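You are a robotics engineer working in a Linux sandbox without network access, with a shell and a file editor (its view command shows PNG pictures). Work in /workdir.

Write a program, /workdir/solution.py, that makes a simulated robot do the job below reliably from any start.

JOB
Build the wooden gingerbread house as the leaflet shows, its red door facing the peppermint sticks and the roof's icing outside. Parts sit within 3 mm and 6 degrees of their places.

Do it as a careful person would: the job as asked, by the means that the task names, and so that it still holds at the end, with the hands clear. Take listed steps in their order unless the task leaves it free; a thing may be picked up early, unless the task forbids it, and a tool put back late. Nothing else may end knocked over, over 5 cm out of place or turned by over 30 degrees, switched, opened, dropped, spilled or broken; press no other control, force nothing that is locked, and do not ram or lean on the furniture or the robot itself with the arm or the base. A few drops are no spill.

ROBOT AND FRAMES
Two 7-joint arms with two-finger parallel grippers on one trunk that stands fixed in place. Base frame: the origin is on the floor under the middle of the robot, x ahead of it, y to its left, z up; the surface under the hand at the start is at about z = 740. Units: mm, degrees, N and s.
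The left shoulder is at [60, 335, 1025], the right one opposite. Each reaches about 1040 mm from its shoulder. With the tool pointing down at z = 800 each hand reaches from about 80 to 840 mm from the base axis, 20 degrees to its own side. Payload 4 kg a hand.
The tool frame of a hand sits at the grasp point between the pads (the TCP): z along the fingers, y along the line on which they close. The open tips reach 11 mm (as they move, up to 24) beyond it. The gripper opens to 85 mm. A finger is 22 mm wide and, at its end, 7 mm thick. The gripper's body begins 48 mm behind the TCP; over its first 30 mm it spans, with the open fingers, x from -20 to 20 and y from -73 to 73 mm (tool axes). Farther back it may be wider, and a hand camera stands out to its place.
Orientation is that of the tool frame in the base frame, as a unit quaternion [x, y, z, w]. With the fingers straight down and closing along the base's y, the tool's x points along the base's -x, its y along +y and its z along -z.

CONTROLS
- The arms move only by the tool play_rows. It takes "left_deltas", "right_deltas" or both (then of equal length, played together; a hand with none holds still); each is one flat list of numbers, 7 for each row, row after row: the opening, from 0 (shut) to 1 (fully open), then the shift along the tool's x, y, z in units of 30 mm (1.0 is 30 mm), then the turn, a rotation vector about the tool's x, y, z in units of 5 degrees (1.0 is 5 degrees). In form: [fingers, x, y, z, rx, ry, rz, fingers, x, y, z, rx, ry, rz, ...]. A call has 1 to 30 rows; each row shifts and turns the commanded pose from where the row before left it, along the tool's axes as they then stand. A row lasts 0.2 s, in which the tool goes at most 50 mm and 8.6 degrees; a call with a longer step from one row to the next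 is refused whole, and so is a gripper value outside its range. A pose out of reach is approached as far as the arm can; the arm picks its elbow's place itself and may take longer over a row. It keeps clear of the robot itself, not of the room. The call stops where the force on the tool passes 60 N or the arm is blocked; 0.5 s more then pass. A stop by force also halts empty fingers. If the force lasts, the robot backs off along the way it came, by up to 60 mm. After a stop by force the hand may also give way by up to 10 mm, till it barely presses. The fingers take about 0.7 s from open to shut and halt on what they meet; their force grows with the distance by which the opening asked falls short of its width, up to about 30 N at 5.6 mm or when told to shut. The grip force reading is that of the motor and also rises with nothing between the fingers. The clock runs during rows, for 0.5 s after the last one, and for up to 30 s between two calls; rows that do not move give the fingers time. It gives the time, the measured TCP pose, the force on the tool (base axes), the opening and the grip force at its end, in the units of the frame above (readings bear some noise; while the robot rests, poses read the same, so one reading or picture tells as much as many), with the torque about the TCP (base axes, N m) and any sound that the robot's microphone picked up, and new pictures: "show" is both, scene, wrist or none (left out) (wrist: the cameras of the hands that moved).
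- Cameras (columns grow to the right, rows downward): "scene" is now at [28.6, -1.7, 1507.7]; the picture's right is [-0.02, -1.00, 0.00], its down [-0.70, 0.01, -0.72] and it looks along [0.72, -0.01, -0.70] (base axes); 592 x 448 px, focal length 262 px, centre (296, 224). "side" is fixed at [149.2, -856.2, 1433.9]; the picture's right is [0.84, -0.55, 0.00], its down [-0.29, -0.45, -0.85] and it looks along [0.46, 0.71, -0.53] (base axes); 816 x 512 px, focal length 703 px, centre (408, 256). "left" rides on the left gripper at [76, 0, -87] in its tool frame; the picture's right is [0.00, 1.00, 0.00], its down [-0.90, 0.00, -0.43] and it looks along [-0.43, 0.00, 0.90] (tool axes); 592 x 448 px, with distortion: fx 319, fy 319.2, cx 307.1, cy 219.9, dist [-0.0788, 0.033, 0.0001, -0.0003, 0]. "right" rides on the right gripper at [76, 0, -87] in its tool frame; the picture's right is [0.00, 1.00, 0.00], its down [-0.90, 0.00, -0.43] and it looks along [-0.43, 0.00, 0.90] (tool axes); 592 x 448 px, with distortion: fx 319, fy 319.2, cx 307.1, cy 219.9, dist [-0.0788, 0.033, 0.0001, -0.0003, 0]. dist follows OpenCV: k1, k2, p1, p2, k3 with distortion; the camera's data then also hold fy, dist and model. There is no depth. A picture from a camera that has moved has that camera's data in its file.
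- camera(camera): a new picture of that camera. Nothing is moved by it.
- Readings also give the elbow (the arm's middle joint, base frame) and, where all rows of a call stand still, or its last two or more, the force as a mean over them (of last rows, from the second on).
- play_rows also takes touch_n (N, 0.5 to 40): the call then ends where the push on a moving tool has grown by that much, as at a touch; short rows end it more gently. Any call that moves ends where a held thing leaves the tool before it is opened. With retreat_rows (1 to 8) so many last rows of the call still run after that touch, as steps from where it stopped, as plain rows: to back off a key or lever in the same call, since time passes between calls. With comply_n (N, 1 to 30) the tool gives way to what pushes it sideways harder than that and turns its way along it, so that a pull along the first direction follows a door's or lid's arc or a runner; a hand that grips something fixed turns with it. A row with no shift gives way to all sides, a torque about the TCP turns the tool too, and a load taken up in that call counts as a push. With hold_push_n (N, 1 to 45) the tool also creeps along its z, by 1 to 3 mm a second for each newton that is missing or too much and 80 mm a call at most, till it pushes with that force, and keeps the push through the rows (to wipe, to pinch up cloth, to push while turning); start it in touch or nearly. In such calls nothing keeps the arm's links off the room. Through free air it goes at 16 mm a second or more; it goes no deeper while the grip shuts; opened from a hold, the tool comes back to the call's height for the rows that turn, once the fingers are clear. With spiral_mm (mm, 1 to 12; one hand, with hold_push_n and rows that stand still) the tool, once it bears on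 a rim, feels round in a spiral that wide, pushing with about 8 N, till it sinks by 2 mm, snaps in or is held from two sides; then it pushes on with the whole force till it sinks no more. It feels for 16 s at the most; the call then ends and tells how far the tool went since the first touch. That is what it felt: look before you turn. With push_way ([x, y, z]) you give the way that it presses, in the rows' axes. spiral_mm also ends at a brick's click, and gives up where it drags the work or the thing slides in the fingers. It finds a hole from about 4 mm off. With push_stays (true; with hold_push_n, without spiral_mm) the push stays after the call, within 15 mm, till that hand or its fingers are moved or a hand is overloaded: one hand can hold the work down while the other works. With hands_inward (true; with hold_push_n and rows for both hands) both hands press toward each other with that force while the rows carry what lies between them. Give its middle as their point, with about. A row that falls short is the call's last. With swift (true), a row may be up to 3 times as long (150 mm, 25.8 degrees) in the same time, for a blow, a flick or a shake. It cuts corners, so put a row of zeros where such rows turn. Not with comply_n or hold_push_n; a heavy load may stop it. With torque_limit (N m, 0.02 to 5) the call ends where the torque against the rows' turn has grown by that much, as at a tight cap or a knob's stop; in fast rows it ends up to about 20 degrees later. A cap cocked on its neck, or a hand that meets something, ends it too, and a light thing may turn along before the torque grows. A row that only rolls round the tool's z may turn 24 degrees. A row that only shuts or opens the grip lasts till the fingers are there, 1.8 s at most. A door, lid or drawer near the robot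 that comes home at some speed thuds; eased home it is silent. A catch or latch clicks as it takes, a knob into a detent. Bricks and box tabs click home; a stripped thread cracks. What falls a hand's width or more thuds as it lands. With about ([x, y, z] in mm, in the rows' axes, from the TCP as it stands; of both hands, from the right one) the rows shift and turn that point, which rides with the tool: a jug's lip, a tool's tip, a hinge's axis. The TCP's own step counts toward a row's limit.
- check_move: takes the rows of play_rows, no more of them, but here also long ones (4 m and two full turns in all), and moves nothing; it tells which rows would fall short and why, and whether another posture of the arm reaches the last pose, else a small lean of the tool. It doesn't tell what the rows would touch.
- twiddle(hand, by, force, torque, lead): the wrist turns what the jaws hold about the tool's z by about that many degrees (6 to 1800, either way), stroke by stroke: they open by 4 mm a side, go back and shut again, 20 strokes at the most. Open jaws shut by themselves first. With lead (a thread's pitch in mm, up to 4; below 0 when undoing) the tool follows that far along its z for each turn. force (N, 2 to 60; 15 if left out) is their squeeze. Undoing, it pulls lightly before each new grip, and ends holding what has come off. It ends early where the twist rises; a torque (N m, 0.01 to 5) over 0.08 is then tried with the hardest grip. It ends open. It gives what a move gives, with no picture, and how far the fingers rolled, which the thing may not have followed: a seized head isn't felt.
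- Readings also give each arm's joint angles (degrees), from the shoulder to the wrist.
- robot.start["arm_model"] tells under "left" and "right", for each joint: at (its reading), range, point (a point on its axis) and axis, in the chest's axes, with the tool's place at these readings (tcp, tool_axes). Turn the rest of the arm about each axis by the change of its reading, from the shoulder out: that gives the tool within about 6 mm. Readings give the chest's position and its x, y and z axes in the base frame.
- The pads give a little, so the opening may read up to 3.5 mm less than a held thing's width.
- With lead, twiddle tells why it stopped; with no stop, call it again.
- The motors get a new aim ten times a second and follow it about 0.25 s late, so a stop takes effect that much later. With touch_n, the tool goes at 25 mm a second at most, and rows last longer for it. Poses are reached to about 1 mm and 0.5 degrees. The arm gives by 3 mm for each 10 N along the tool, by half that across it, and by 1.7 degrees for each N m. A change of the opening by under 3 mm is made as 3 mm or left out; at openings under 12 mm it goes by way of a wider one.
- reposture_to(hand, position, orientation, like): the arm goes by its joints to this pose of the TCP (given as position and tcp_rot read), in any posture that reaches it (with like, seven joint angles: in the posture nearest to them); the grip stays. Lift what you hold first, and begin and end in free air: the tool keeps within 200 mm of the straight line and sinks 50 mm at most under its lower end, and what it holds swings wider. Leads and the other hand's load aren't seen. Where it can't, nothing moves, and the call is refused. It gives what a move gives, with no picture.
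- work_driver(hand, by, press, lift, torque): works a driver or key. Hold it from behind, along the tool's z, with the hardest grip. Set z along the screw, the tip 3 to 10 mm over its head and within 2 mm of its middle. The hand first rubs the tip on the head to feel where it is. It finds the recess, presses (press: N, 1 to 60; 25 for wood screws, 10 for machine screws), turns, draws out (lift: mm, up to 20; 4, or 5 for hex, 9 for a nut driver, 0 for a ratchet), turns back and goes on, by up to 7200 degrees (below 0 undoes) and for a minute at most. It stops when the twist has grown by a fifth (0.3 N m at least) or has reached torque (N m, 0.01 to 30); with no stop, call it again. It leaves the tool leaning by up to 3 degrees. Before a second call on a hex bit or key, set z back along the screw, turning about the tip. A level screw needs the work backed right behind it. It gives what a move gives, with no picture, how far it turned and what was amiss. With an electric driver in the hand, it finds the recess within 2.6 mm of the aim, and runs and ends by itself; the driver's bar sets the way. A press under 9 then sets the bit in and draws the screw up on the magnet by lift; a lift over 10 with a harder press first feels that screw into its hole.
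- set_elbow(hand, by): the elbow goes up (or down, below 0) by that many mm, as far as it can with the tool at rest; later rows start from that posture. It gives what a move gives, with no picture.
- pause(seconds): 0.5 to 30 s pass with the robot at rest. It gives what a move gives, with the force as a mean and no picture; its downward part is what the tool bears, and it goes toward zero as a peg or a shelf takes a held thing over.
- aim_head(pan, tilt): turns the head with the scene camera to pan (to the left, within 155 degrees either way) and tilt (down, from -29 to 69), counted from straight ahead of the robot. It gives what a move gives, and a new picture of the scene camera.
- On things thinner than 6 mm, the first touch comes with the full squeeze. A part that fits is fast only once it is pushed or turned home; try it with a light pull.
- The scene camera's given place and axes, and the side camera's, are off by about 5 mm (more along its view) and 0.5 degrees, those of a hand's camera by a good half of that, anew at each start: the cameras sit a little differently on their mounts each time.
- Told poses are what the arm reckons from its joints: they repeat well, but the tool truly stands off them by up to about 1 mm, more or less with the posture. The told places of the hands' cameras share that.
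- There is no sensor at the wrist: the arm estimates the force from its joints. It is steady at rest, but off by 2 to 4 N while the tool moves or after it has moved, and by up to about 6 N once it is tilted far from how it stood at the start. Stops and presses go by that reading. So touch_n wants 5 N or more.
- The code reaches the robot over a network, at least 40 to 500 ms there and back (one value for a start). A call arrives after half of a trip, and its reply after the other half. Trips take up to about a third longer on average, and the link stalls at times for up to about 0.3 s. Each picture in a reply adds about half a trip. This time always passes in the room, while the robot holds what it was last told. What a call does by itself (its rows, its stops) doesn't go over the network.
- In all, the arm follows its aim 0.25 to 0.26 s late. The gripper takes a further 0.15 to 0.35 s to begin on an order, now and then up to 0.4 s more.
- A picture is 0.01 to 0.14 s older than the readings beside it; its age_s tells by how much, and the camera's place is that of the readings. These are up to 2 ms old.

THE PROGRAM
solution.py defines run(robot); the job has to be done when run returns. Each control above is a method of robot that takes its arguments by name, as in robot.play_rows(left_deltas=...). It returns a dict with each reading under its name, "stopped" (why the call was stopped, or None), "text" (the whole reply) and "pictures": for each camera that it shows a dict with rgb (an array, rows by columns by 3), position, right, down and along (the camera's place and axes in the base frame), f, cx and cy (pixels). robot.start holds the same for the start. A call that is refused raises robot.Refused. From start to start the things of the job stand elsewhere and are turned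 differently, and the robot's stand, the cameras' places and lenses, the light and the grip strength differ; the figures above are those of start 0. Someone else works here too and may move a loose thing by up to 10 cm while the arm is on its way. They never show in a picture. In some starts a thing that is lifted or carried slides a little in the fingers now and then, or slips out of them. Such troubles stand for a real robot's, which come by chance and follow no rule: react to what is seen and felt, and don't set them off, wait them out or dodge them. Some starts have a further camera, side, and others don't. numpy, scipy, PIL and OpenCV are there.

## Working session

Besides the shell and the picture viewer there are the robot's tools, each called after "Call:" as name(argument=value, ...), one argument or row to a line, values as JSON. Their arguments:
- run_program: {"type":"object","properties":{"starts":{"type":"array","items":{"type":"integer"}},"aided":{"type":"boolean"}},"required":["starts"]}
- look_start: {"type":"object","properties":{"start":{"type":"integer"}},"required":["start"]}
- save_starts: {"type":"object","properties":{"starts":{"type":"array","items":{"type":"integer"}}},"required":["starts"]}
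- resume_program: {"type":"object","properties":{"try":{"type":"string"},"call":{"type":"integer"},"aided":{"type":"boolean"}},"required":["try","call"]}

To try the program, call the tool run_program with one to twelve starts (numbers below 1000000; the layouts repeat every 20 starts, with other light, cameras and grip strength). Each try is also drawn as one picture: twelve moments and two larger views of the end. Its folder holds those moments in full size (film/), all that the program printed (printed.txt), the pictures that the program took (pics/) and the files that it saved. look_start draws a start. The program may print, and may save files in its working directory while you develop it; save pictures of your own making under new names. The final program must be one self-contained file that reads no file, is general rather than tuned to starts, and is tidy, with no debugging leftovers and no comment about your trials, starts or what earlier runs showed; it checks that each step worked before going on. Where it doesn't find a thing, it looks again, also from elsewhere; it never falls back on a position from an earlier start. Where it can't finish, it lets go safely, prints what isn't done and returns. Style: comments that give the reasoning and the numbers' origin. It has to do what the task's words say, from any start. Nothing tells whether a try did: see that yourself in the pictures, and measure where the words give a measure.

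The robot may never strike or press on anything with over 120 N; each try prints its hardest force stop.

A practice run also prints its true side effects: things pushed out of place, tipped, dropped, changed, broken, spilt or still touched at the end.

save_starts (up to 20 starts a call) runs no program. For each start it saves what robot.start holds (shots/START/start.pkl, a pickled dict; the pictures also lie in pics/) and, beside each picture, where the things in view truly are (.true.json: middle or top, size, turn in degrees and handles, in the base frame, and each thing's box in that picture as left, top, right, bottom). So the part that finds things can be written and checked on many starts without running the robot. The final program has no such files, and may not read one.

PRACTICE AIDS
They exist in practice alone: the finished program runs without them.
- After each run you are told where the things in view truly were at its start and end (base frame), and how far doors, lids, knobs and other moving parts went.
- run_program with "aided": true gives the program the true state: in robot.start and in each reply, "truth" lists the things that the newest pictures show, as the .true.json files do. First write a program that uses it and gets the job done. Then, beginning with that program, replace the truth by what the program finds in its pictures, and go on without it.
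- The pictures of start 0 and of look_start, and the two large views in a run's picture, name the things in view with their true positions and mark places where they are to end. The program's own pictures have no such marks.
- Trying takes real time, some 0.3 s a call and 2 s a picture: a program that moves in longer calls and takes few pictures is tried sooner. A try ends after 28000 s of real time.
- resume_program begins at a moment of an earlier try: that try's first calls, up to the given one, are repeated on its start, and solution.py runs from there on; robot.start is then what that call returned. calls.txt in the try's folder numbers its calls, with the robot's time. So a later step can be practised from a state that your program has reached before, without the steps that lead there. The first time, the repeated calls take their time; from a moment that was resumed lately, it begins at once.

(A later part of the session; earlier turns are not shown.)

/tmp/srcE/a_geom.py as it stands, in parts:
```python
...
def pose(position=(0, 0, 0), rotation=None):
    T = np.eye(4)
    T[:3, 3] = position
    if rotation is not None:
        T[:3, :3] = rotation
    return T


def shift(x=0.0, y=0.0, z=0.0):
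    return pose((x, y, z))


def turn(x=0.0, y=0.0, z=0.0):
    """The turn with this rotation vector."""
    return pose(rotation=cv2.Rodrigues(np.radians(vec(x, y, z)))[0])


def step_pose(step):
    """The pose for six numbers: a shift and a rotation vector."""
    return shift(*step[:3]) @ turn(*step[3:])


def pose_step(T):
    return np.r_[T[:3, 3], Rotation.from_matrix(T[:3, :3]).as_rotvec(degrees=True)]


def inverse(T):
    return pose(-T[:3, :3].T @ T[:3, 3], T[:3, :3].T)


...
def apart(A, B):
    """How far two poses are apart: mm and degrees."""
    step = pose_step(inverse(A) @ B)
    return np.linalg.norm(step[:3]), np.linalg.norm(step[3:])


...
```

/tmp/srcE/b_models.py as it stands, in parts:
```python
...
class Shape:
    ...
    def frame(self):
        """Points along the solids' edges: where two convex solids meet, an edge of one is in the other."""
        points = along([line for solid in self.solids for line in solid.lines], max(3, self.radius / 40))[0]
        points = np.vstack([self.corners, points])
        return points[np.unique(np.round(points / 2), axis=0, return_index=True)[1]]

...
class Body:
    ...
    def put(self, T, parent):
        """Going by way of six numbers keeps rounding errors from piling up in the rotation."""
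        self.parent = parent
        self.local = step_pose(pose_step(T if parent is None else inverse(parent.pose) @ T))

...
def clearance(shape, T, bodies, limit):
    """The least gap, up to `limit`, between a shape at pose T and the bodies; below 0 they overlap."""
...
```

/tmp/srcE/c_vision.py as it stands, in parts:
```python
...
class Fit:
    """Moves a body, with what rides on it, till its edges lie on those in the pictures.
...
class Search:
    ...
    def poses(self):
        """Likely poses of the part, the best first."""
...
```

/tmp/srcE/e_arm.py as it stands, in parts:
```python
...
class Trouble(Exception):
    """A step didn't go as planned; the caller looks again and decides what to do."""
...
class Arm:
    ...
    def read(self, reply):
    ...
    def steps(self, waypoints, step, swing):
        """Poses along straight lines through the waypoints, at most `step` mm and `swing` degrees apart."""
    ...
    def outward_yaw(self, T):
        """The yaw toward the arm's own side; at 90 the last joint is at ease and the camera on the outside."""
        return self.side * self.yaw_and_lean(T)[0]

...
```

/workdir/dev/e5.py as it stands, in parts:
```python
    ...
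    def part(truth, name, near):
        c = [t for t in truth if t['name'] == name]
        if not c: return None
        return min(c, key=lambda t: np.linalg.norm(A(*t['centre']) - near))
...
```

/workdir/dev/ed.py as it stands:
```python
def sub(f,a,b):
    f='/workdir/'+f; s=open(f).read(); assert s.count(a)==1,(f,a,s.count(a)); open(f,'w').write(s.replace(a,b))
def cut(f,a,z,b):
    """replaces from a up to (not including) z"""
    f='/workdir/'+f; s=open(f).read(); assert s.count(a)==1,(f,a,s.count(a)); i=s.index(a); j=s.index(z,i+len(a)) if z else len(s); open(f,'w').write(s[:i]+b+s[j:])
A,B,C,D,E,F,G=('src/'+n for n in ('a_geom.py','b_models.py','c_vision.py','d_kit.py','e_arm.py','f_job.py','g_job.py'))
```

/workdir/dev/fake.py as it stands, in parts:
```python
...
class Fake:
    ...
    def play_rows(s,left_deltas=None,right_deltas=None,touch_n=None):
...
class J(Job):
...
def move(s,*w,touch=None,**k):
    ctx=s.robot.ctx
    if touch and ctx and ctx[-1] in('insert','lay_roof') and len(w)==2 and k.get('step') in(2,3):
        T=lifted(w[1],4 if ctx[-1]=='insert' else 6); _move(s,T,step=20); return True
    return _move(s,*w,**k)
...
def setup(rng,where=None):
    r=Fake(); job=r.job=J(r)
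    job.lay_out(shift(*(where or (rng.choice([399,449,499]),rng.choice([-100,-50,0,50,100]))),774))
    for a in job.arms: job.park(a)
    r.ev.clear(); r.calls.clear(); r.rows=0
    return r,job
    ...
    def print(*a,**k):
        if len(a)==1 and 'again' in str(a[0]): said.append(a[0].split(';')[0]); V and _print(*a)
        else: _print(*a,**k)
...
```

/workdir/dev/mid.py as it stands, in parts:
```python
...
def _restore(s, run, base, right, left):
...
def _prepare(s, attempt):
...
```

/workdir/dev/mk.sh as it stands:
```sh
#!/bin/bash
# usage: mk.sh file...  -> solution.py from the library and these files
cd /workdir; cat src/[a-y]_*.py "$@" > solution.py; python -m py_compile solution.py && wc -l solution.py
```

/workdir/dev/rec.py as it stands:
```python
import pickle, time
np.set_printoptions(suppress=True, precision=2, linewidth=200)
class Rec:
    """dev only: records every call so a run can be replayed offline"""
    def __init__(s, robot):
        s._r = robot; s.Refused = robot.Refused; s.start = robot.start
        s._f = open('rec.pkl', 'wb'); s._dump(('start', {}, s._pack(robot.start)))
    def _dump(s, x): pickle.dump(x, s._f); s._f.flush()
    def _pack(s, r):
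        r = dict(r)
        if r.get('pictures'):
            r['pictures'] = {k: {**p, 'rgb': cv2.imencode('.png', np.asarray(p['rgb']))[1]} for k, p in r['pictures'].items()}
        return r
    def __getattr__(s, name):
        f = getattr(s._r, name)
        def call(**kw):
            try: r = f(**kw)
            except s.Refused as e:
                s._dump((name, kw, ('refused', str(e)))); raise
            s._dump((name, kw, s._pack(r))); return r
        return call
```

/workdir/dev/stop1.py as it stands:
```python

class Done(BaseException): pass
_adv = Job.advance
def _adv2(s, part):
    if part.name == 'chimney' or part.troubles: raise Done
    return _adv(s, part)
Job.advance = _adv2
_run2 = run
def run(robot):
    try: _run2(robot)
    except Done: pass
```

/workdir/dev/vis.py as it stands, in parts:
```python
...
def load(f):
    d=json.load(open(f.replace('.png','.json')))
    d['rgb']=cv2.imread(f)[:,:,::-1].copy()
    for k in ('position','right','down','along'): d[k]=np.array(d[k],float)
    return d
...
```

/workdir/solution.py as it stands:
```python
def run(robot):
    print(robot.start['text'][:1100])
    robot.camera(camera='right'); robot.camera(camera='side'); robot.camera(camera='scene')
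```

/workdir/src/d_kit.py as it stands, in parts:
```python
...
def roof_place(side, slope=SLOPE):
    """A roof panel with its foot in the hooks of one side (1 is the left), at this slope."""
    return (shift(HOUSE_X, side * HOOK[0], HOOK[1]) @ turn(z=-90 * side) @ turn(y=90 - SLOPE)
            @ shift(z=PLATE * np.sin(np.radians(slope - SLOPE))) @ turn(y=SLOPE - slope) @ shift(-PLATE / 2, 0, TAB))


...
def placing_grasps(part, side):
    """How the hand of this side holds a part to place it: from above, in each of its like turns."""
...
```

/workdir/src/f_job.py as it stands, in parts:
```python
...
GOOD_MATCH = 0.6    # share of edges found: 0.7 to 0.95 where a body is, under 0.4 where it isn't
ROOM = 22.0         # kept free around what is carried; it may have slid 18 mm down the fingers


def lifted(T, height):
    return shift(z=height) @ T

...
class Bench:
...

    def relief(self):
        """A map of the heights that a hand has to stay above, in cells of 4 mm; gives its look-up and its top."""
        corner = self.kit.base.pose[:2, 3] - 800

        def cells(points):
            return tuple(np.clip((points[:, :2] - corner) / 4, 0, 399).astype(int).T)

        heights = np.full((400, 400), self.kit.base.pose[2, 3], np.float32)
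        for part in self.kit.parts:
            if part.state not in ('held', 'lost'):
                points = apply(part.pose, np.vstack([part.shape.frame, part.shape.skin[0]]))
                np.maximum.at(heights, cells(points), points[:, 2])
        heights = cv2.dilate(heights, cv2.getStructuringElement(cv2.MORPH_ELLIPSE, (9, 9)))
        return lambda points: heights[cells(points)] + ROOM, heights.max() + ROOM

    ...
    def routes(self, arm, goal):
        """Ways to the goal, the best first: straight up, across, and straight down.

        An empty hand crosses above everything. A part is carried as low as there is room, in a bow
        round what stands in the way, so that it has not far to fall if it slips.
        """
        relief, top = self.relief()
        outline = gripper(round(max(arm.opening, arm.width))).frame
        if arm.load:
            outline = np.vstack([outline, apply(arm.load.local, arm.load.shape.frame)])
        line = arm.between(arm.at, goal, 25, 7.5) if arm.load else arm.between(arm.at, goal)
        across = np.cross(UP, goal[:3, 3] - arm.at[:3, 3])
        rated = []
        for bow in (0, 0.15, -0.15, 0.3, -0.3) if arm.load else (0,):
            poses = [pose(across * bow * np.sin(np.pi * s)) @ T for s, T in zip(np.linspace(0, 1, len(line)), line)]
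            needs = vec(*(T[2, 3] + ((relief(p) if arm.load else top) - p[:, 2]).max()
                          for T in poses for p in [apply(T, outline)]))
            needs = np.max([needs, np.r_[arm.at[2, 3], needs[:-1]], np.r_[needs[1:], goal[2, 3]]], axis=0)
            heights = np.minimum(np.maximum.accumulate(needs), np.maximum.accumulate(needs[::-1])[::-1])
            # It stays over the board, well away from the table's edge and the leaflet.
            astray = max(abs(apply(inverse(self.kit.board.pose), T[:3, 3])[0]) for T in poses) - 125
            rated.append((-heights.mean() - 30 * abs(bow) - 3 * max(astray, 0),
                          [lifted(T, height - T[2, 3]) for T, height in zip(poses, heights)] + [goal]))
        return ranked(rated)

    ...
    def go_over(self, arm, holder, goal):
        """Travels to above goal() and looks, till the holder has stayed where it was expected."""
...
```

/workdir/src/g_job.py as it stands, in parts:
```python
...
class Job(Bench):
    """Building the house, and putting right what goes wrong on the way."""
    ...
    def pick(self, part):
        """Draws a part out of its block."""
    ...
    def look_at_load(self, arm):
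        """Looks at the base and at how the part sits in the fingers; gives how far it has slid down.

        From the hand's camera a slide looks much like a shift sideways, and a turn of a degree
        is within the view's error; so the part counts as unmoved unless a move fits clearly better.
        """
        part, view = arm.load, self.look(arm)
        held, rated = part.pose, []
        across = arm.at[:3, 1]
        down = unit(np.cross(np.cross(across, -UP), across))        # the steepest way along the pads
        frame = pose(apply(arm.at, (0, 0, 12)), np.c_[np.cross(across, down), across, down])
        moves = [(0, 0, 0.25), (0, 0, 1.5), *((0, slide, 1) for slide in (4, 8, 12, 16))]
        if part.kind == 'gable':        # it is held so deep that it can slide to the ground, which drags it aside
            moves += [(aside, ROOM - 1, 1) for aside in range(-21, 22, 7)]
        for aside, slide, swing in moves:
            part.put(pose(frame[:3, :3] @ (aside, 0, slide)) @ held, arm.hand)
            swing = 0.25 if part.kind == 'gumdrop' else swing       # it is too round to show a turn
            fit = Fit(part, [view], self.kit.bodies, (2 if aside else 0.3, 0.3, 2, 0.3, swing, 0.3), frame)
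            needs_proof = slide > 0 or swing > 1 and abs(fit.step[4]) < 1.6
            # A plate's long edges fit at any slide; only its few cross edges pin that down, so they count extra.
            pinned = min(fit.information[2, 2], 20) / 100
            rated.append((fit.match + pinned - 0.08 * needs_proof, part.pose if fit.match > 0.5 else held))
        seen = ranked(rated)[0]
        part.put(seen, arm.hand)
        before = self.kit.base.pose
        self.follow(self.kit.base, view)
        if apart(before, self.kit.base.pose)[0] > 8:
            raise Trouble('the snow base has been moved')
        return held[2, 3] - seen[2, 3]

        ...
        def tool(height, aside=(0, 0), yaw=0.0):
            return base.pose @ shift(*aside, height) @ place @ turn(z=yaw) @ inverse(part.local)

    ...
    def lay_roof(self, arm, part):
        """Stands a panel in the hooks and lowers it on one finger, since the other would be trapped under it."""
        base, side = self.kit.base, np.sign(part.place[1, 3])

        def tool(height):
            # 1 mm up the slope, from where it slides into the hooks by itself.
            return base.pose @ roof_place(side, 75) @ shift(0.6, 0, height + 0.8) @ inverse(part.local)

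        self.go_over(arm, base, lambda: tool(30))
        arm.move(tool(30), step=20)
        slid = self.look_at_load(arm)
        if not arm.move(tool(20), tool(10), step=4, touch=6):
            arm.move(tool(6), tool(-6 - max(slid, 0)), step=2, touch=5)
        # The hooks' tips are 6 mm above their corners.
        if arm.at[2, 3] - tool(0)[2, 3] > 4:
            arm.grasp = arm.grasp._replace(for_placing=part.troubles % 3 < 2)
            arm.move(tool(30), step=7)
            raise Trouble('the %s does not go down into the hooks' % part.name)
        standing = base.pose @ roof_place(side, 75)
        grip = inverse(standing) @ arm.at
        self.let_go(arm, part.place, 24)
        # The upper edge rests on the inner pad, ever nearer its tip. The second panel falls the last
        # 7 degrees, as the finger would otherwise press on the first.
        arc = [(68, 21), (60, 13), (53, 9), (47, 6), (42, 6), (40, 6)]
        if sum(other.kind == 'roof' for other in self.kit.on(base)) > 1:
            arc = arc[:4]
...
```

Call:
resume_program(
  try="047_start206",
  call=179,
)

```text
start 206: the program ran to its end; ended at 247 s after 3 calls; force stops 0; side effects: house roof0 is still touched; picture: runs/050_start206/film.png
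truly, at the start (base frame, mm): door gable middle [512.0, 300.0, 825.0], turned -90.0 degrees; window gable middle [564.0, 300.0, 825.0], turned -90.0 degrees; side wall panel middle [464.0, 300.0, 799.0], turned -90.0 degrees; side wall panel middle [414.0, 300.0, 799.0], turned -90.0 degrees; roof panel middle [567.0, -200.0, 801.0], turned -90.0 degrees; roof panel middle [517.0, -200.0, 801.0], turned -90.0 degrees; chimney middle [454.0, -200.0, 792.0], turned -90.0 degrees; fir tree middle [359.0, 340.0, 802.0], turned -90.0 degrees; fir tree middle [359.0, 260.0, 802.0], turned -90.0 degrees; peppermint stick middle [414.0, -145.0, 790.0], turned -90.0 degrees; peppermint stick middle [414.0, -255.0, 790.0], turned -90.0 degrees; red gumdrop middle [359.0, -255.0, 777.0], turned -90.0 degrees; yellow gumdrop middle [359.0, -145.0, 777.0], turned -90.0 degrees; green gumdrop middle [359.0, -200.0, 777.0], turned -90.0 degrees; slotted block middle [459.0, 300.0, 763.0], turned -90.0 degrees; slotted block middle [459.0, -200.0, 763.0], turned -90.0 degrees
truly, at the end (base frame, mm): door gable middle [433.0, 50.0, 827.0], turned -90.0 degrees; window gable middle [524.0, 50.0, 827.0], turned -90.0 degrees; side wall panel middle [479.0, 0.0, 801.0], turned 180.0 degrees; side wall panel middle [479.0, 100.0, 801.0], turned 180.0 degrees; roof panel middle [567.0, -196.0, 808.0], turned -90.0 degrees; roof panel middle [479.0, 17.0, 865.0], turned 0.0 degrees; chimney middle [454.0, -200.0, 792.0], turned -90.0 degrees; fir tree middle [359.0, 340.0, 802.0], turned -90.0 degrees; fir tree middle [359.0, 260.0, 802.0], turned -90.0 degrees; peppermint stick middle [414.0, -145.0, 790.0], turned -90.0 degrees; peppermint stick middle [414.0, -255.0, 790.0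], turned -90.0 degrees; red gumdrop middle [359.0, -255.0, 777.0], turned -90.0 degrees; yellow gumdrop middle [359.0, -145.0, 777.0], turned -90.0 degrees; green gumdrop middle [359.0, -200.0, 777.0], turned -90.0 degrees; slotted block middle [459.0, -200.0, 763.0], turned -90.0 degrees; gingerbread house leaflet middle [819.0, -196.0, 873.0], turned -86.0 degrees
time_s: 246.4
left_position: [477.7, 359.3, 1015.1]
left_tcp_rot: [0.709, -0.705, 0.0, -0.001]
left_force: [1.5, 1.4, -0.4]
left_ft_torque: [-0.15, 0.12, -0.07]
left_grip_width: 85.2
left_grasp_force: 0.0
left_joint angles: [-23.1, 18.9, -25.9, 91.7, 8.7, 71.4, 85.3]
left_elbow: [180.2, 388.2, 1423.9]
right_position: [564.1, -178.0, 858.4]
right_tcp_rot: [0.708, 0.706, 0.003, 0.0]
right_force: [0.3, -1.0, -0.5]
right_ft_torque: [0.21, -0.01, -0.18]
right_grip_width: 6.0
right_grasp_force: 15.4
right_joint angles: [-3.4, 44.9, -35.2, 84.7, 28.1, 59.1, 51.4]
right_elbow: [354.0, -354.1, 1325.0]
right joints allow a turn about the tool's z of: [290.0, -150.0]
chest position: [0.1, 0.0, 1024.8]
chest axes: [[1.0, 0.0, 0.0], [0.0, 1.0, 0.0], [0.0, 0.0, 1.0]]
head pan, tilt: [-2.2, 52.4]
```

```bash
cd /workdir && cat > dev/t68.py <<'EOF'
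import sys,os
sys.argv=['x',sys.argv[1] if len(sys.argv)>1 else '/workdir/src']; __name__='x'
exec(open('/workdir/dev/fake.py').read())
np.set_printoptions(precision=1)
rng=np.random.default_rng(0)
r,job=setup(rng,(449,50)); kit=job.kit; p=kit.parts[5]
for o in kit.parts[:5]: o.parent,o.local,o.state=kit.base,o.place,'placed'
job.pick(p); arm=job.right
print('at',arm.at[:3,3],p.middle)
goal=kit.base.pose @ roof_place(1, 75) @ shift(0.6, 0, 30.8) @ inverse(p.local)
W=job.routes(arm,goal)[0][:-1]
others=[b for b in kit.parts if b is not p]
for T in arm.steps(W,22,7.5):
    row=[]
    for sl,sw in((0,0),(13,0),(17,0),(22,0),(13,8),(13,-8),(13,16),(13,-16)):
        U=T@shift(z=18)@turn(y=sw)@shift(z=sl-18)@p.local
        c=[(clearance(p.shape,U,[b],40),b.name) for b in others]; row.append('%4.0f'%min(c)[0])
    print(T[:3,3],'%4.0f'%arm.outward_yaw(T),*row,min(c)[1])
EOF
python dev/t68.py; ls runs/049_start206/film
```

```text
at [ 564. -178.  858.] [ 566.5 -200.   821.5]
[ 564.  -178.   875.7]   90   40   40   40   40   40   40   40   40 chimney
[ 566.3 -166.7  876.5]   93   40   40   40   40   40   40   40   40 chimney
[ 568.6 -155.4  877.3]   97   40   40   40   40   40   40   40   40 chimney
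[ 570.7 -144.2  878. ]  100   40   40   40   40   40   40   40   40 chimney
[ 572.7 -133.   878.7]  104   40   40   40   40   40   40   40   40 chimney
[ 574.2 -121.9  879.3]  107   40   40   40   40   40   40   40   40 chimney
[ 575.7 -110.9  879.9]  111   40   40   40   40   40   40   40   40 chimney
[577.2 -89.  880.8]  118   40   40   40   40   40   40   40   40 chimney
[576.8 -67.7 881.3]  125   40   40   40   40   40   40   40   40 chimney
[576.1 -62.5 898.4]  126   39   40   40   40   40   40   40   40 chimney
[575.5 -57.3 915.6]  128   32   35   36   38   36   34   38   34 window gable
[574.8 -52.1 932.7]  130   28   24   26   27   25   24   26   24 right roof panel
[574.2 -46.9 949.9]  132   32   27   25   22   26   26   23   26 right roof panel
[571.8 -36.7 961.3]  135   32   25   23   21   23   26   21   25 right roof panel
[569.4 -26.6 972.7]  138   32   25   23   21   24   26   20   25 right roof panel
[565.8 -16.7 983.7]  142   32   25   23   20   23   25   21   25 right roof panel
[562.2  -6.8 994.7]  145   33   25   23   20   24   25   21   24 right roof panel
[553.   12.4 998.5]  152   26   16   14   10   15   15   12   14 right roof panel
[541.8  31.2 999.1]  159   19   10    7    3    6    9   -1    8 right roof panel
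[535.4  40.4 999.1]  163   18    8    5    2    1   11   -2   11 right roof panel
[529.1  49.6 999.1]  166   16    7    5    3    3   14    5   16 right roof panel
[522.2  58.7 999.1]  170   19   13   11   10   14   18   15   21 window gable
[515.3  67.8 999.1]  173   27   22   20   18   16   26   19   25 window gable
[508.2  76.8 994.1]  177   32   27   25   23   22   28   17   26 window gable
[501.   85.8 989.1]  180   37   32   30   28   27   29   22   27 window gable
00_0s.png
01_17s.png
02_34s.png
03_55s.png
04_72s.png
05_90s.png
06_114s.png
07_136s.png
08_164s.png
09_198s.png
10_233s.png
11_253s.png
```

```bash
cd /workdir && cat >> dev/t68.py <<'EOF'
open('/tmp/poses.txt','w').write(repr([pose_step(T).round(3).tolist() for T in arm.steps(W,22,7.5)]))
EOF
python dev/t68.py >/dev/null; (cat src/a_geom.py; echo "POSES=$(cat /tmp/poses.txt)"; cat <<'EOF'
def run(robot):
    P=[step_pose(np.array(p)) for p in POSES]; r=robot.start
    for a,b in ((0,9),(9,15),(15,18),(18,19),(19,20),(20,21),(21,22),(22,25)):
        at=pose(r['right_position'],Rotation.from_quat(r['right_tcp_rot']).as_matrix()); rows=[]
        for T in P[a:b]:
            s=pose_step(inverse(at)@T); at=T; rows+=[0,*s[:3]/30,*s[3:]/5]
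        r=robot.play_rows(right_deltas=[float(x) for x in rows],show='both')
        print(b,r['right_position'],r['right_force'],r['right_grasp_force'],[(t['name'][:4],np.round(t['centre'],1).tolist(),t['yaw'],t['tilt']) for t in r['truth'] if 'roof' in t['name'] or 'window' in t['name']])
EOF
) > solution.py
```

```text
(no output)
```

Call:
resume_program(
  try="047_start206",
  call=179,
  aided=true,
)

```text
start 206: the program ran to its end; ended at 257 s after 8 calls; force stops 0; side effects: house roof0 is still touched; picture: runs/051_start206/film.png
truly, at the start (base frame, mm): door gable middle [512.0, 300.0, 825.0], turned -90.0 degrees; window gable middle [564.0, 300.0, 825.0], turned -90.0 degrees; side wall panel middle [464.0, 300.0, 799.0], turned -90.0 degrees; side wall panel middle [414.0, 300.0, 799.0], turned -90.0 degrees; roof panel middle [567.0, -200.0, 801.0], turned -90.0 degrees; roof panel middle [517.0, -200.0, 801.0], turned -90.0 degrees; chimney middle [454.0, -200.0, 792.0], turned -90.0 degrees; fir tree middle [359.0, 340.0, 802.0], turned -90.0 degrees; fir tree middle [359.0, 260.0, 802.0], turned -90.0 degrees; peppermint stick middle [414.0, -145.0, 790.0], turned -90.0 degrees; peppermint stick middle [414.0, -255.0, 790.0], turned -90.0 degrees; red gumdrop middle [359.0, -255.0, 777.0], turned -90.0 degrees; yellow gumdrop middle [359.0, -145.0, 777.0], turned -90.0 degrees; green gumdrop middle [359.0, -200.0, 777.0], turned -90.0 degrees; slotted block middle [459.0, 300.0, 763.0], turned -90.0 degrees; slotted block middle [459.0, -200.0, 763.0], turned -90.0 degrees
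truly, at the end (base frame, mm): door gable middle [359.0, 59.0, 778.0], turned -97.0 degrees; window gable middle [569.0, 78.0, 771.0], turned -106.0 degrees; side wall panel middle [470.0, 47.0, 782.0], turned -160.0 degrees; side wall panel middle [471.0, 120.0, 807.0], turned -173.0 degrees; roof panel middle [479.0, 97.0, 937.0], turned -180.0 degrees; roof panel middle [413.0, 55.0, 789.0], turned -63.0 degrees; chimney middle [454.0, -200.0, 792.0], turned -90.0 degrees; fir tree middle [359.0, 340.0, 802.0], turned -90.0 degrees; fir tree middle [359.0, 260.0, 802.0], turned -90.0 degrees; peppermint stick middle [414.0, -145.0, 790.0], turned -90.0 degrees; peppermint stick middle [414.0, -255.0, 790.0], turned -90.0 degrees; red gumdrop middle [359.0, -255.0, 777.0], turned -90.0 degrees; yellow gumdrop middle [359.0, -145.0, 777.0], turned -90.0 degrees; green gumdrop middle [359.0, -200.0, 777.0], turned -90.0 degrees; snow base middle [449.0, 50.0, 764.0], turned -90.0 degrees; oak pastry board middle [459.0, 50.0, 747.0], turned -90.0 degrees
9 [576.7, -68.2, 880.5] [0.3, -0.1, 0.9] 37.7 [('wind', [524.0, 50.0, 827.0], -90.0, 0), ('roof', [568.0, -79.0, 828.0], -125.0, 11), ('roof', [479.0, 17.0, 865.0], 0.0, 50)]
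15 [569.7, -26.2, 973.2] [0.7, 0.0, -1.1] 36.5 [('wind', [524.0, 50.0, 827.0], -90.0, 0), ('roof', [558.0, -33.0, 921.0], -139.0, 13), ('roof', [479.0, 17.0, 865.0], 0.0, 50)]
18 [552.7, 11.9, 998.7] [0.8, -0.9, 0.8] 37.3 [('wind', [524.0, 50.0, 827.0], -90.0, 0), ('roof', [537.0, 10.0, 947.0], -153.0, 14), ('roof', [479.0, 17.0, 865.0], 0.0, 50)]
19 [542.2, 31.1, 999.1] [1.0, -0.7, 1.2] 38.1 [('wind', [524.0, 50.0, 827.0], -90.0, 0), ('roof', [526.0, 33.0, 947.0], -161.0, 15), ('roof', [479.0, 17.0, 865.0], 0.0, 50)]
20 [535.4, 40.8, 998.8] [1.1, -0.5, 0.3] 37.9 [('wind', [524.0, 50.0, 827.0], -90.0, 0), ('roof', [519.0, 45.0, 945.0], -165.0, 16), ('roof', [479.0, 17.0, 865.0], 0.0, 50)]
21 [529.5, 48.0, 1001.3] [1.6, -2.2, 3.9] 37.7 [('wind', [520.0, 55.0, 832.0], -91.0, 6), ('roof', [512.0, 52.0, 948.0], -167.0, 14), ('roof', [472.0, 25.0, 872.0], 1.0, 55)]
22 [521.9, 60.3, 999.0] [1.4, -1.9, 4.2] 37.0 [('wind', [513.0, 64.0, 838.0], -92.0, 16), ('roof', [502.0, 66.0, 947.0], -170.0, 14), ('roof', [458.0, 39.0, 881.0], 2.0, 63)]
25 [501.2, 85.7, 987.4] [2.2, -0.4, -0.3] 37.4 [('wind', [567.0, 78.0, 772.0], -105.0, 75), ('roof', [479.0, 97.0, 937.0], -180.0, 15), ('roof', [421.0, 59.0, 794.0], -46.0, 91)]
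```

```bash
cd /workdir && cp keep/solution_045.py solution.py && ls -t dev/*.py | head -12 && cat dev/mid2.py && cat dev/cal.py | head -40
```

```text
dev/t68.py
dev/stop1.py
dev/pm.py
dev/t67.py
dev/t66.py
dev/t65.py
dev/dbg.py
dev/drop3.py
dev/fake.py
dev/t64.py
dev/t63.py
dev/t62.py

def run(robot):
    s = Job(robot)
    _restore(s, '036_start179', (399, -100, 774), (13, 18, 23, 28), (36, 41, 46, 51))
    for p in s.kit.parts[:10]: p.parent, p.local, p.state = s.kit.base, p.place, 'placed'
    p, arm = s.kit.parts[10], s.right
    g = placing_grasps(p, -1)[0]
    p.parent, p.local, p.state = arm.hand, inverse(g.pose), 'held'
    arm.load, arm.grasp, arm.opening, arm.is_wound_up = p, g, 0, True
    rest = s.kit.board.pose @ hand_pose((20, arm.side * 310, 260), arm.side * 90)
    # straight from the meeting place, which is lower than the chimney and on the far side of the house
    try:
        arm.reposture(rest); print('ok', arm.at[:3, 3], arm.joints)
    except s.robot.Refused as e: print('refused', e); s.park(arm)
    arm = s.left
    for goal in (hand_pose((429, 100, 830), 90), hand_pose((429, -300, 840), 90) @ turn(x=0), hand_pose((429, -100, 880), 90)):
        if goal[1, 3] < -200: s.right.move(shift(0, -200, 50) @ s.right.at)
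        try:
            arm.reposture(goal); print('ok', arm.at[:3, 3], arm.joints)
        except s.robot.Refused as e: print('refused', e)
# calibrated views of the data runs, in the true frame
exec(open('/workdir/dev/lib.py').read())
class A: pass
_a=np.arcsin(0.4297)
NOM=pose((76.2,0,-86.9),np.array([[0,1,0],[-np.cos(_a),0,-np.sin(_a)],[-np.sin(_a),0,np.cos(_a)]]).T)
def calibrated(run,B,first=6):
    P=pictures(run); out=[]
    for cam in ('left','right'):
        arm=A(); kit=Kit(shift(B[0],B[1],774))
        ps=[p for p in P if p['cam']==cam]; shots=[]
        for p in ps[:first]:
            v=View(p['pic']); hand=Body('hand',gripper(round(p['width'][cam])),p['tool'][cam]); sc=kit.bodies+[hand]
            sweep(v,kit.base,[],sc,12,(-2,0,2),4)
            f=Fit(kit.base,[v],sc,(5,5,5,.5,.5,2),reaches=(12,6,3))
            shots.append(shot(v,hand.pose,kit.base,f,0.15,0.04))
        calibrate(arm,kit.base,shots,False)
        fix=shift(B[0],B[1],774)@inverse(kit.base.pose)
        q=v.project(apply(kit.base.pose,[(x,y,0) for x in (-60,0,50) for y in (-70,0,70)])); white=np.median(v.sample(q,v.raw),0)
        for p in ps:
            v=View(p['pic'],arm.mount,white*200/white.mean()); v.pose=fix@v.pose; v.cam=cam
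            v.hand=Body('hand',gripper(round(p['width'][cam])),fix@v.told@inverse(NOM))
            out.append(v)
    return out
RUNS=(('009_start0',(499,0)),('009_start19',(399,-100)),('009_start15',(499,100)),('009_start16',(449,-50)))
```

```bash
cd /workdir && sed -n 96,202p src/c_vision.py; sed -n 230,240p src/b_models.py
```

```text
class Edges:
    """The edges of some bodies that a view ought to show, and the like edges near them in its picture."""

    CANDIDATES = 3

    def __init__(self, view, bodies, scene, reach):
        self.view, scene = view, scene + view.hands
        points = np.vstack([apply(b.pose, b.shape.edges[:, :3]) for b in bodies])
        ways, faces = (np.vstack([b.shape.edges[:, k:k + 3] @ b.pose[:3, :3].T for b in bodies]) for k in (3, 6))
        pixels = view.project(points)
        tangent = view.project(points + ways) - pixels
        sight = points - view.pose[:3, 3]
        distance = np.linalg.norm(sight, axis=1)
        # Edges that point at the camera tell nothing, nor do prints seen edge-on;
        # of the rest, one point in 3 px is enough.
        speed = np.linalg.norm(tangent, axis=1)
        spacing = np.concatenate([np.full(len(b.shape.edges), b.shape.spacing) for b in bodies])
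        keep = view.shows(pixels, 4) & (speed * distance > 0.25 * view.focal[0])
        keep &= ~faces.any(1) | (abs((faces * sight).sum(1)) > 0.15 * distance)
        keep &= (np.arange(len(points)) * 0.618034) % 1 < speed * spacing / 3
        keep[keep] = cast(view, pixels[keep], scene)[0] > distance[keep] - 0.3
        points, pixels, normal = points[keep], pixels[keep], unit(tangent[keep])[:, ::-1] * (-1, 1)
        # Only clean steps count, with one colour for 1.7 px on either side.
        beside = pixels[:, None] + vec(-1.7, -0.4, 0.4, 1.7)[:, None] * normal[:, None]
        _, _, paint, colour = cast(view, beside.reshape(-1, 2), scene)
        colour = colour.reshape(-1, 4, 3)
        contrast = tint_first((colour[:, 2] - colour[:, 1]) / (colour[:, 2] + colour[:, 1]))
        wider = tint_first((colour[:, 3] - colour[:, 0]) / (colour[:, 3] + colour[:, 0]))
        strength = np.linalg.norm(contrast, axis=1)
        keep = (strength > 0.1) & (np.linalg.norm(wider - contrast, axis=1) < 0.5 * strength)
        keep &= (paint.reshape(-1, 4) != PAINT['hand']).all(1)      # the hands are modelled too roughly
        self.points, self.pixels, self.normal = points[keep], pixels[keep], normal[keep]
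        self.count = keep.sum()
        self.found = self.merit = np.zeros((0, self.CANDIDATES))
        if self.count:
            self.search(contrast[keep], reach)

    def search(self, contrast, reach):
        """Looks across each edge, `reach` px either way, for steps of the expected colour."""
        across = np.arange(-reach - 2, reach + 2.1, 0.5)
        line = self.pixels[:, None] + across[:, None] * self.normal[:, None]
        tangent = self.normal[:, None, ::-1] * (1, -1)
        profile = sum(self.view.sample(line + k * tangent) for k in (-1.2, 0, 1.2)) / 3
        before, after = profile[:, :-6], profile[:, 6:]
        strength = np.linalg.norm(contrast, axis=1, keepdims=True)
        seen = tint_first((after - before) / (after + before + 16))
        agreeing = (seen * contrast[:, None]).sum(2) / strength
        # A step counts fully from half the expected strength on, and less the more its colour differs.
        merit = np.clip(agreeing / np.minimum(0.5 * strength, 0.15), 0, 1)
        merit *= (agreeing / (np.linalg.norm(seen, axis=2) + 0.01)) ** 2
        # It lies where the slope peaks, which a parabola through three samples gives to a fraction of a pixel.
        level = (after + before).mean(1) + 16
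        slope = ((profile[:, 5:-1] - profile[:, 1:-5]) * (tint_first(contrast) / level)[:, None]).sum(2)
        left, middle, right = slope[:, :-2], slope[:, 1:-1], slope[:, 2:]
        merit = np.where((middle > left) & (middle >= right) & (merit[:, 1:-1] > 0.25), merit[:, 1:-1], 0)
        place = across[4:-4] + 0.25 * (left - right) / np.minimum(left + right - 2 * middle, -1e-9)
        best = np.argsort(-merit * (1 - 0.3 * abs(across[4:-4]) / reach), axis=1)[:, :self.CANDIDATES]
        self.found, self.merit = np.take_along_axis(place, best, 1), np.take_along_axis(merit, best, 1)

    def rates(self, frame):
        """How many px each edge moves across itself per mm and degree of a step in `frame`."""
        moved = (apply(frame @ step_pose(step) @ inverse(frame), self.points) for step in np.eye(6) * 0.02)
        return np.stack([((self.view.project(p) - self.pixels) * self.normal).sum(1) / 0.02 for p in moved], 1)


class Fit:
    """Moves a body, with what rides on it, till its edges lie on those in the pictures.

    `doubt` is how far off it may be (mm and degrees, along and about the axes of `frame`).
    Afterwards `match` is the share of its edges that were found within a pixel, `count` their
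    number, `step` the move and `information` the inverse covariance that the pictures alone give.
    """

    NOISE = 1.0     # px; about three times the scatter, as neighbours on an edge err alike

    def __init__(self, body, views, scene, doubt, frame=None, riders=(), reaches=(6, 3)):
        start = body.pose
        frame = start if frame is None else frame
        prior = np.diag(1 / np.array(doubt, float) ** 2)
        self.step, self.match, self.count, self.information = np.zeros(6), 0.0, 0, np.zeros((6, 6))
        for reach in reaches:
            self.edges = [Edges(view, [body, *riders], scene, reach) for view in views]
            self.count = sum(e.count for e in self.edges)
            if self.count < 8:
                self.match = 0.0
                break
            rates = np.vstack([e.rates(frame @ step_pose(self.step)) for e in self.edges])
            found = np.vstack([e.found for e in self.edges])
            merit = np.vstack([e.merit for e in self.edges])
            self.step = self.step + self.solve(rates, found, merit, prior, reach)
            body.put(frame @ step_pose(self.step) @ inverse(frame) @ start, body.parent)

    def solve(self, rates, found, merit, prior, reach):
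        """Weighted least squares, in which each edge's pull narrows on its nearest candidate."""
        change = np.zeros(6)
        for width in np.r_[np.geomspace(0.7 * reach, 0.6, 10), 0.6, 0.6]:
            miss = found - (rates @ change)[:, None]
            like = merit * np.exp(-0.5 * (miss / width) ** 2)
            share = like / (like.sum(1, keepdims=True) + 0.15)
            weight = 1 / max(self.NOISE, width) ** 2
            self.information = weight * (rates.T * share.sum(1)) @ rates
            pull = weight * rates.T @ (share * found).sum(1) - prior @ self.step
            change = np.linalg.solve(self.information + prior, pull)
        self.match = ((merit > 0) & (abs(miss) < 1)).any(1).mean()
        return change


def roof():
    """A panel with a notch for the chimney, icing on its front and a batten on its back."""
    top = ROOF_LENGTH - TAB
    u = np.linspace(-3, 3, 61)
    icing = [('icing', stroke(np.c_[19.6 * u, 54.5 - 15.8 * row - 10.2 * abs(np.sin(np.pi * (u + row / 2)))], 2.7))
             for row in range(4)]
    batten = Solid('ginger', *(np.insert(rectangle(-y, y, 23.5, 31.5), 0, x, 1) for x, y in ((3, 41), (8, 38))))
    ridge = [box('ginger', (-3, 3), y, (top - 11, top)) for y in ((-62.3, -9.5), (9.5, 62.3))]
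    return Shape([box('ginger', (-3, 3), (-62.3, 62.3), (-TAB, top - 11)), batten, *ridge], [Print(0, -3, *icing)])
```

```bash
cd /workdir && cat dev/mid.py; cat dev/mkload2.py | head -40; sed -n 203,236p src/c_vision.py
```

```text
# ======== dev only: sets the state up by hand for a resume of a plain try
import json
def _pic(run, n):
    import glob
    f = glob.glob('/workdir/runs/%s/pics/%03d_*.png' % (run, n))[0]
    d = json.load(open(f.replace('.png', '.json'))); d['rgb'] = cv2.imread(f)[:, :, ::-1].copy(); return d
def _restore(s, run, base, right, left):
    s.lay_out(shift(*base))
    for arm, ns in ((s.right, right), (s.left, left)):
        pics = iter(ns)
        def look(a):
            v = View(_pic(run, next(pics)), a.mount, a.white, a.world)
            v.hands = [Body('hand', gripper(50), v.told @ inverse(Arm.CAMERA))]; return v
        s.look, s.travel = look, lambda *a, **k: None
        s.calibrate(arm, None if arm is s.right else s.kit.base.pose)
        if arm is s.right: s.lay_out(s.kit.base.pose)
        del s.look, s.travel
    for arm in s.arms:
        arm.read(s.robot.start); arm.opening = arm.width; arm.is_wound_up = False
def _prepare(s, attempt):
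    run = '036_start179'
    _restore(s, run, (399, -100, 774), (13, 18, 23, 28), (36, 41, 46, 51))
    for p in s.kit.parts[:10]: p.parent, p.local, p.state = s.kit.base, p.place, 'placed'
    p, arm = s.kit.parts[10], s.left
    views = [View(_pic(run, n), arm.mount, arm.white, arm.world) for n in (463, 467, 472)]
    for v in views: v.hands = [Body('hand', gripper(85), v.told @ inverse(Arm.CAMERA))]
    p.put(shift(216, -72, 750), None); p.state = 'loose'
    cells = vec(205, -50, 760) + np.mgrid[-60:61:4, -60:61:4, -30:31:4].reshape(3, -1).T
    f = locate(p, views, s.kit.bodies, cells)
    p.put(pose(-50 * arm.at[:3, 2]) @ p.pose, arm.hand); p.state = 'held'
    log('tree', f.match, p.middle)
    arm.load, arm.grasp, arm.opening = p, Grasp(inverse(p.local), 34, 16), 0
    p.troubles = p.earlier_troubles = 3
Job.prepare = _prepare
_elb = Rec._dump
def _dump3(s, x):
    _elb(s, x); n, kw, r = x
    if n in ('set_elbow', 'reposture_to') and isinstance(r, dict):
        h = kw['hand']; log(n.upper(), h, kw.get('by'), r[h + '_elbow'], r[h + '_joint angles'], r['stopped'], r['text'].split('\n')[-1][:150])
Rec._dump = _dump3
exec(open('/workdir/dev/lib.py').read())
import sys,re
# held parts just before they go in, from the record and the log: nominal grasp, truth from the picture
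def nums(s): return np.array(s.replace('[','').replace(']','').split(),float)
out=[]
for d in sorted(glob.glob('/workdir/runs/0*/rec.pkl')):
    run=d.split('/')[-2]
    if run<'015' or run[:3] in ('025x','028','029','030','032','033'): continue
    L=open(f'runs/{run}/log.txt').read().split('\n'); cal={}; base=None
    for l in L:
        m=re.search(r'MOUNT (\w+) (\[.*?\]) base (\[.*?\]) worst \S+ (\[.*?\])',l)
        if m:
            b=step_pose(nums(m[3]))
            if m[1]=='right': base=b
            cal[m[1]]=[step_pose(nums(m[2])),nums(m[4]),base@inverse(b) if apart(base,b)[0]<6 else np.eye(4)]
    if len(cal)<2: continue
    R=records(run); handed=set()
    for i,l in enumerate(L):
        m=re.match(r'\[(\d+) \d+\] +(.*)',l)
        if not m: continue
        c,t=int(m[1]),m[2]
        if t.startswith('fetch'): handed.add(t[6:])
        if t.startswith('hand_over'): handed.add(name)
        if t.startswith(('insert','lay_roof')): name=t.split(' ',2)[2]
        if t.startswith('look_at_load') and name not in handed and c+2<len(R) and R[c+2][0]=='camera':
            a='left' if 'left' in t else 'right'; r=R[c+2][2]; last=R[c+1][2]; pic=r['pictures'][a]
            if not r.get('truth'): continue
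            out.append(dict(run=run,call=c+2,name=name,arm=a,pic={**pic,'rgb':cv2.imencode('.png',pic['rgb'])[1]},cal=cal[a],width=last[a+'_grip_width'],base=base,truth=r['truth']))
    if run=='025_start99':
        for n in (189,192,201,211):
            pic=loadpic(f'runs/024_start99/pics/{n}_right.png')
            out.append(dict(run='024_start99',call=n,name='right roof panel',arm='right',pic={**pic,'rgb':cv2.imencode('.png',pic['rgb'])[1]},cal=cal['right'],width=6.1,base=base,truth=None))
pickle.dump(out,open('/tmp/loads.pkl','wb')); print(len(out))
def sweep(view, body, riders, span, turns, step):
    """Slides and turns a flat holder to where the picture is most like it; gives the likeness (-1 to 1).

    The pattern is the holder with its parts and a 25 mm rim of the board, as this view would show them.
    """
    T, shape = body.pose, body.shape
    # A golden-ratio lattice has no rows that could line up with the holder's edges.
    lattice = np.outer(np.arange(700) + 0.5, (1 / 700, 0.618034, 0)) % 1
    pixels = view.project(apply(T, (shape.low - 25 + lattice * (shape.high - shape.low + 50)) * (1, 1, 0)))
    ground = Body('ground', Shape([box('board', (-400, 400), (-400, 400), (-30, shape.low[2]))]), T)
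    distance, owner, _, colour = cast(view, pixels, [ground, body, *riders])
    points = apply(inverse(T), view.pose[:3, 3] + view.rays(pixels) * distance[:, None])[owner >= 0]
    pattern = tint_first(np.log(colour[owner >= 0]))
    blur = 0.4 * step * view.focal[0] / np.linalg.norm(T[:3, 3] - view.pose[:3, 3])
    image = tint_first(np.log(cv2.GaussianBlur(view.rgb, (0, 0), blur) + 10))
    grid = np.stack(np.meshgrid(*(np.arange(0, n, 4.0) for n in view.size)), -1)
    free = (cast(view, grid.reshape(-1, 2), view.hands)[1] < 0).reshape(grid.shape[:2]).astype(np.float32)
    offsets = np.arange(-span, span + 0.1, step)
    offsets = np.array([(x, y, 0) for x in offsets for y in offsets])
    best = -1.0
    for yaw in turns:
        at = view.project(apply(T @ turn(z=yaw), points) + offsets[:, None])
        weight = (view.shows(at) * view.sample(at / 4, free))[..., None]
        total = weight.sum(1, keepdims=True) + 1
        seen = view.sample(at, image)
        seen, expected = (c - (c * weight).sum(1, keepdims=True) / total for c in (seen, pattern))
        likeness = (weight * seen * expected).sum((1, 2)) / np.sqrt(
            (weight * seen ** 2).sum((1, 2)) * (weight * expected ** 2).sum((1, 2)) + 1e-6)
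        likeness *= np.minimum(1, total[:, 0, 0] / (0.45 * len(points)))
        if likeness.max() > best:
            best = likeness.max()
            body.put(pose(offsets[likeness.argmax()]) @ T @ turn(z=yaw), None)
    return best
```

```bash
cd /workdir && grep -l "loads.pkl" dev/*.py; ls -la /tmp/loads.pkl; cat dev/lds.py; cat $(grep -l "lds.py" dev/t*.py | sort -V | tail -1)
```

```text
dev/mkload2.py
dev/t43.py
dev/t44.py
dev/t45.py
dev/t51.py
dev/t55.py
dev/t57.py
-rw-r--r-- 1 agent agent 236632480 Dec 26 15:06 /tmp/loads.pkl
KEY={'wall': 'side wall', 'roof': 'roof', 'stick': 'stick', 'tree': 'tree'}
class R0: start=pickle.load(open('/workdir/shots/0/start.pkl','rb'))
def setup(s):
    job=Job(R0()); job.lay_out(s['base']); kit=job.kit; arm=job.left if s['arm']=='left' else job.right
    v=View({**s['pic'],'rgb':cv2.imdecode(s['pic']['rgb'],-1)},*s['cal'])
    arm.hand.local=v.told@inverse(Arm.CAMERA); arm.hand.shape=gripper(round(s['width'])); v.hands=[arm.hand]
    for p in kit.parts:
        if p.name==s['name']: break
        p.parent,p.local,p.state=kit.base,p.place,'placed'
    g=placing_grasps(p,arm.side)[0]; p.parent,p.local,p.state=arm.hand,inverse(g.pose),'held'; arm.load,arm.grasp=p,g
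    try: job.follow(kit.base,v)
    except Trouble: pass
    job.look=lambda a:v; job.follow=lambda *a:None
    c=[t for t in s['truth'] or [] if KEY.get(p.kind,p.name) in t['name']]
    t=min(c,key=lambda t:np.linalg.norm(t['centre']-p.middle)) if c else None
    if t and np.linalg.norm(t['centre']-p.middle)>30: t=None
    return job,arm,p,v,t
exec(open('/workdir/dev/lib.py').read()); exec(open('/workdir/dev/lds.py').read())
n=0; worst=[]
for s in pickle.load(open('/tmp/loads.pkl','rb')):
    if 'gable' not in s['name']: continue
    job,arm,p,v,t=setup(s)
    if t is None: continue
    m0=p.middle; slid=job.look_at_load(arm); n+=1
    e=t['centre']-p.middle
    if np.linalg.norm(e)>2.5 or np.linalg.norm(t['centre']-m0)>4: print(s['run'],s['call'],s['name'],'true',t['centre']-m0,'slid %.1f'%slid,'err',e)
print(n)
```

```bash
cd /workdir && python - <<'EOF'
exec(open('/workdir/dev/ed.py').read())
sub(F,"""ROOM = 22.0         # kept free around what is carried; it may have slid 18 mm down the fingers
""","""ROOM = 22.0         # kept free around what is carried; it may have slid 18 mm down the fingers
# Kept free besides over other parts, which the lightest catch would topple. A plate can slide 10 mm farther before
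# it leaves the fingers; a roof panel is held beside its middle, so it swings too, and a corner sinks 1.5 mm a degree.
SAG = dict(gable=10, wall=10, tree=10, roof=32)
""")
sub(F,"""    def relief(self):
        \"\"\"A map""","""    def relief(self, sag=0):
        \"\"\"A map""")
sub(F,"np.maximum.at(heights, cells(points), points[:, 2])","np.maximum.at(heights, cells(points), points[:, 2] + sag)")
sub(F,"        relief, top = self.relief()\n","        relief, top = self.relief(SAG.get(arm.load.kind, 0) if arm.load else 0)\n")
cut(G,"        moves = [(0, 0, 0.25), (0, 0, 1.5)","            needs_proof","""        # Each guess: how far it has moved aside, slid and swung, and how much that swing is in doubt.
        guesses = [(0, 0, 0, 0.25), (0, 0, 0, 1.5), *((0, slide, 0, 1) for slide in (4, 8, 12, 16))]
        if part.kind == 'gable':        # it is held so deep that it can slide to the ground, which drags it aside
            guesses += [(aside, ROOM - 1, 0, 1) for aside in range(-21, 22, 7)]
        if part.kind == 'roof':         # it is held beside its middle, which its weight swings under the fingers
            way = -np.sign((part.middle - frame[:3, 3]) @ frame[:3, 0])
            guesses += [(0, slide, way * swing, 1.5) for slide in range(0, 21, 5) for swing in range(4, 25, 4)]
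        for aside, slide, swing, doubt in guesses:
            part.put(frame @ shift(aside, 0, slide) @ turn(y=swing) @ inverse(frame) @ held, arm.hand)
            doubt = 0.25 if part.kind == 'gumdrop' else doubt       # it is too round to show a turn
            fit = Fit(part, [view], self.kit.bodies, (2 if aside else 0.3, 0.3, 2, 0.3, doubt, 0.3), frame)
""")
sub(G,"needs_proof = slide > 0 or swing > 1 and abs(fit.step[4]) < 1.6","needs_proof = bool(slide or swing) or doubt > 1 and abs(fit.step[4]) < 1.6")
EOF
cat > dev/t69.py <<'EOF'
exec(open('/workdir/dev/lib.py').read()); exec(open('/workdir/dev/lds.py').read())
n=0; E=[]
for s in pickle.load(open('/tmp/loads.pkl','rb')):
    if 'roof' not in s['name']: continue
    job,arm,p,v,t=setup(s)
    T0=p.pose; m0=p.middle; slid=job.look_at_load(arm); n+=1
    sw=apart(T0,p.pose)[1]
    if t is None: print(s['run'],s['call'],'no truth slid %.1f swing %.1f'%(slid,sw)); continue
    e=t['centre']-p.middle; E.append(np.linalg.norm(e))
    if np.linalg.norm(e)>2.5 or np.linalg.norm(t['centre']-m0)>4 or sw>1.5: print(s['run'],s['call'],s['name'],'true',t['centre']-m0,t['tilt'],'slid %.1f swing %.1f'%(slid,sw),'err',e)
print(n,np.percentile(E,[50,90,100]))
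EOF
time python dev/t69.py
```

```text
015_start42 192 right roof panel true [  0.33  -4.24 -13.72] 15 slid 14.1 swing 0.3 err [ 0.45 -0.56  0.39]
015_start42 202 right roof panel true [  0.1   -4.56 -13.85] 15 slid 14.5 swing 1.2 err [ 0.   -0.48  0.76]
015_start42 212 right roof panel true [ -0.15  -4.46 -14.29] 15 slid 14.7 swing 1.2 err [-0.25 -0.58  0.48]
016_start58 198 left roof panel true [  0.14   3.5  -14.73] 15 slid 15.2 swing 0.4 err [ 0.48 -1.06  0.48]
018_start30 224 left roof panel true [ 0.73  0.95 -2.37] 15 slid 2.5 swing 2.2 err [-0.07  0.3   0.2 ]
020_start37 187 left roof panel true [ 0.72  1.34 -3.15] 15 slid 3.3 swing 2.8 err [0.09 0.41 0.21]
020_start55 168 right roof panel true [-1.44 -0.56 -1.91] 15 slid 2.1 swing 2.2 err [-0.65  0.16  0.19]
023_start60 163 right roof panel true [ -4.39  -3.8  -14.46] 16 slid 15.9 swing 4.8 err [-2.15  0.3   1.48]
023_start63 211 left roof panel true [ 1.25  1.27 -3.18] 16 slid 3.1 swing 2.3 err [ 0.44  0.41 -0.06]
023_start74 203 left roof panel true [  0.48   3.41 -13.33] 15 slid 12.8 swing 0.4 err [ 0.51 -0.02 -0.52]
024_start99 189 no truth slid 17.4 swing 0.4
024_start99 192 no truth slid 17.5 swing 0.3
024_start99 201 no truth slid 17.4 swing 0.2
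024_start99 211 no truth slid 17.3 swing 0.2
026_start100 187 left roof panel true [ 0.52  1.14 -3.83] 15 slid 3.5 swing 3.4 err [-0.37  0.14 -0.28]
031_start149 352 right roof panel true [-1.59 -0.68  0.74] 15 slid 1.4 swing 0.2 err [-1.63 -0.01  2.12]
031_start151 684 left roof panel true [ 0.61  0.86 -4.8 ] 16 slid 3.5 swing 0.2 err [ 0.82 -0.01 -1.27]
034_start161 330 right roof panel true [-0.94 -0.58 -2.89] 15 slid 2.6 swing 2.5 err [-0.17  0.19 -0.25]
034_start164 230 left roof panel true [ 1.73  1.9  -3.55] 15 slid 3.7 swing 3.8 err [0.57 1.01 0.17]
124 [1.05 1.6  2.68]
real	1m48.622s
user	1m57.872s
sys	0m2.060s
```

```bash
cd /workdir && python - <<'EOF'
exec(open('/workdir/dev/ed.py').read())
sub(G,"""        self.go_over(arm, base, lambda: tool(30))
        arm.move(tool(30), step=20)
        slid = self.look_at_load(arm)
""","""        clear = ROOM + SAG['roof']
        self.go_over(arm, base, lambda: tool(clear))
        arm.move(tool(clear), step=20)
        slid = self.look_at_load(arm)
        arm.move(tool(35), step=10, swing=3)
""")
sub(G,"""            arm.move(tool(30), step=7)
            raise Trouble('the %s does not go down""","""            arm.move(tool(clear), step=7)
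            raise Trouble('the %s does not go down""")
s=open('/workdir/dev/mid.py').read()
open('/workdir/dev/mid3.py','w').write(s[:s.index('def _prepare')]+'''def _prepare(s, attempt):
    _restore(s, '047_start206', (449, 50, 774), (12, 18, 23, 28), (35, 40, 45, 50))
    for p in s.kit.parts[:5]: p.parent, p.local, p.state = s.kit.base, p.place, 'placed'
    p, arm = s.kit.parts[5], s.right
    g = placing_grasps(p, -1)[0]
    p.parent, p.local, p.state = arm.hand, inverse(g.pose), 'held'
    arm.load, arm.grasp, arm.opening = p, g, 0
Job.prepare = _prepare
''')
EOF
dev/mk.sh dev/rec.py dev/dbg.py dev/mid3.py dev/stop1.py
```

```text
2320 solution.py
```

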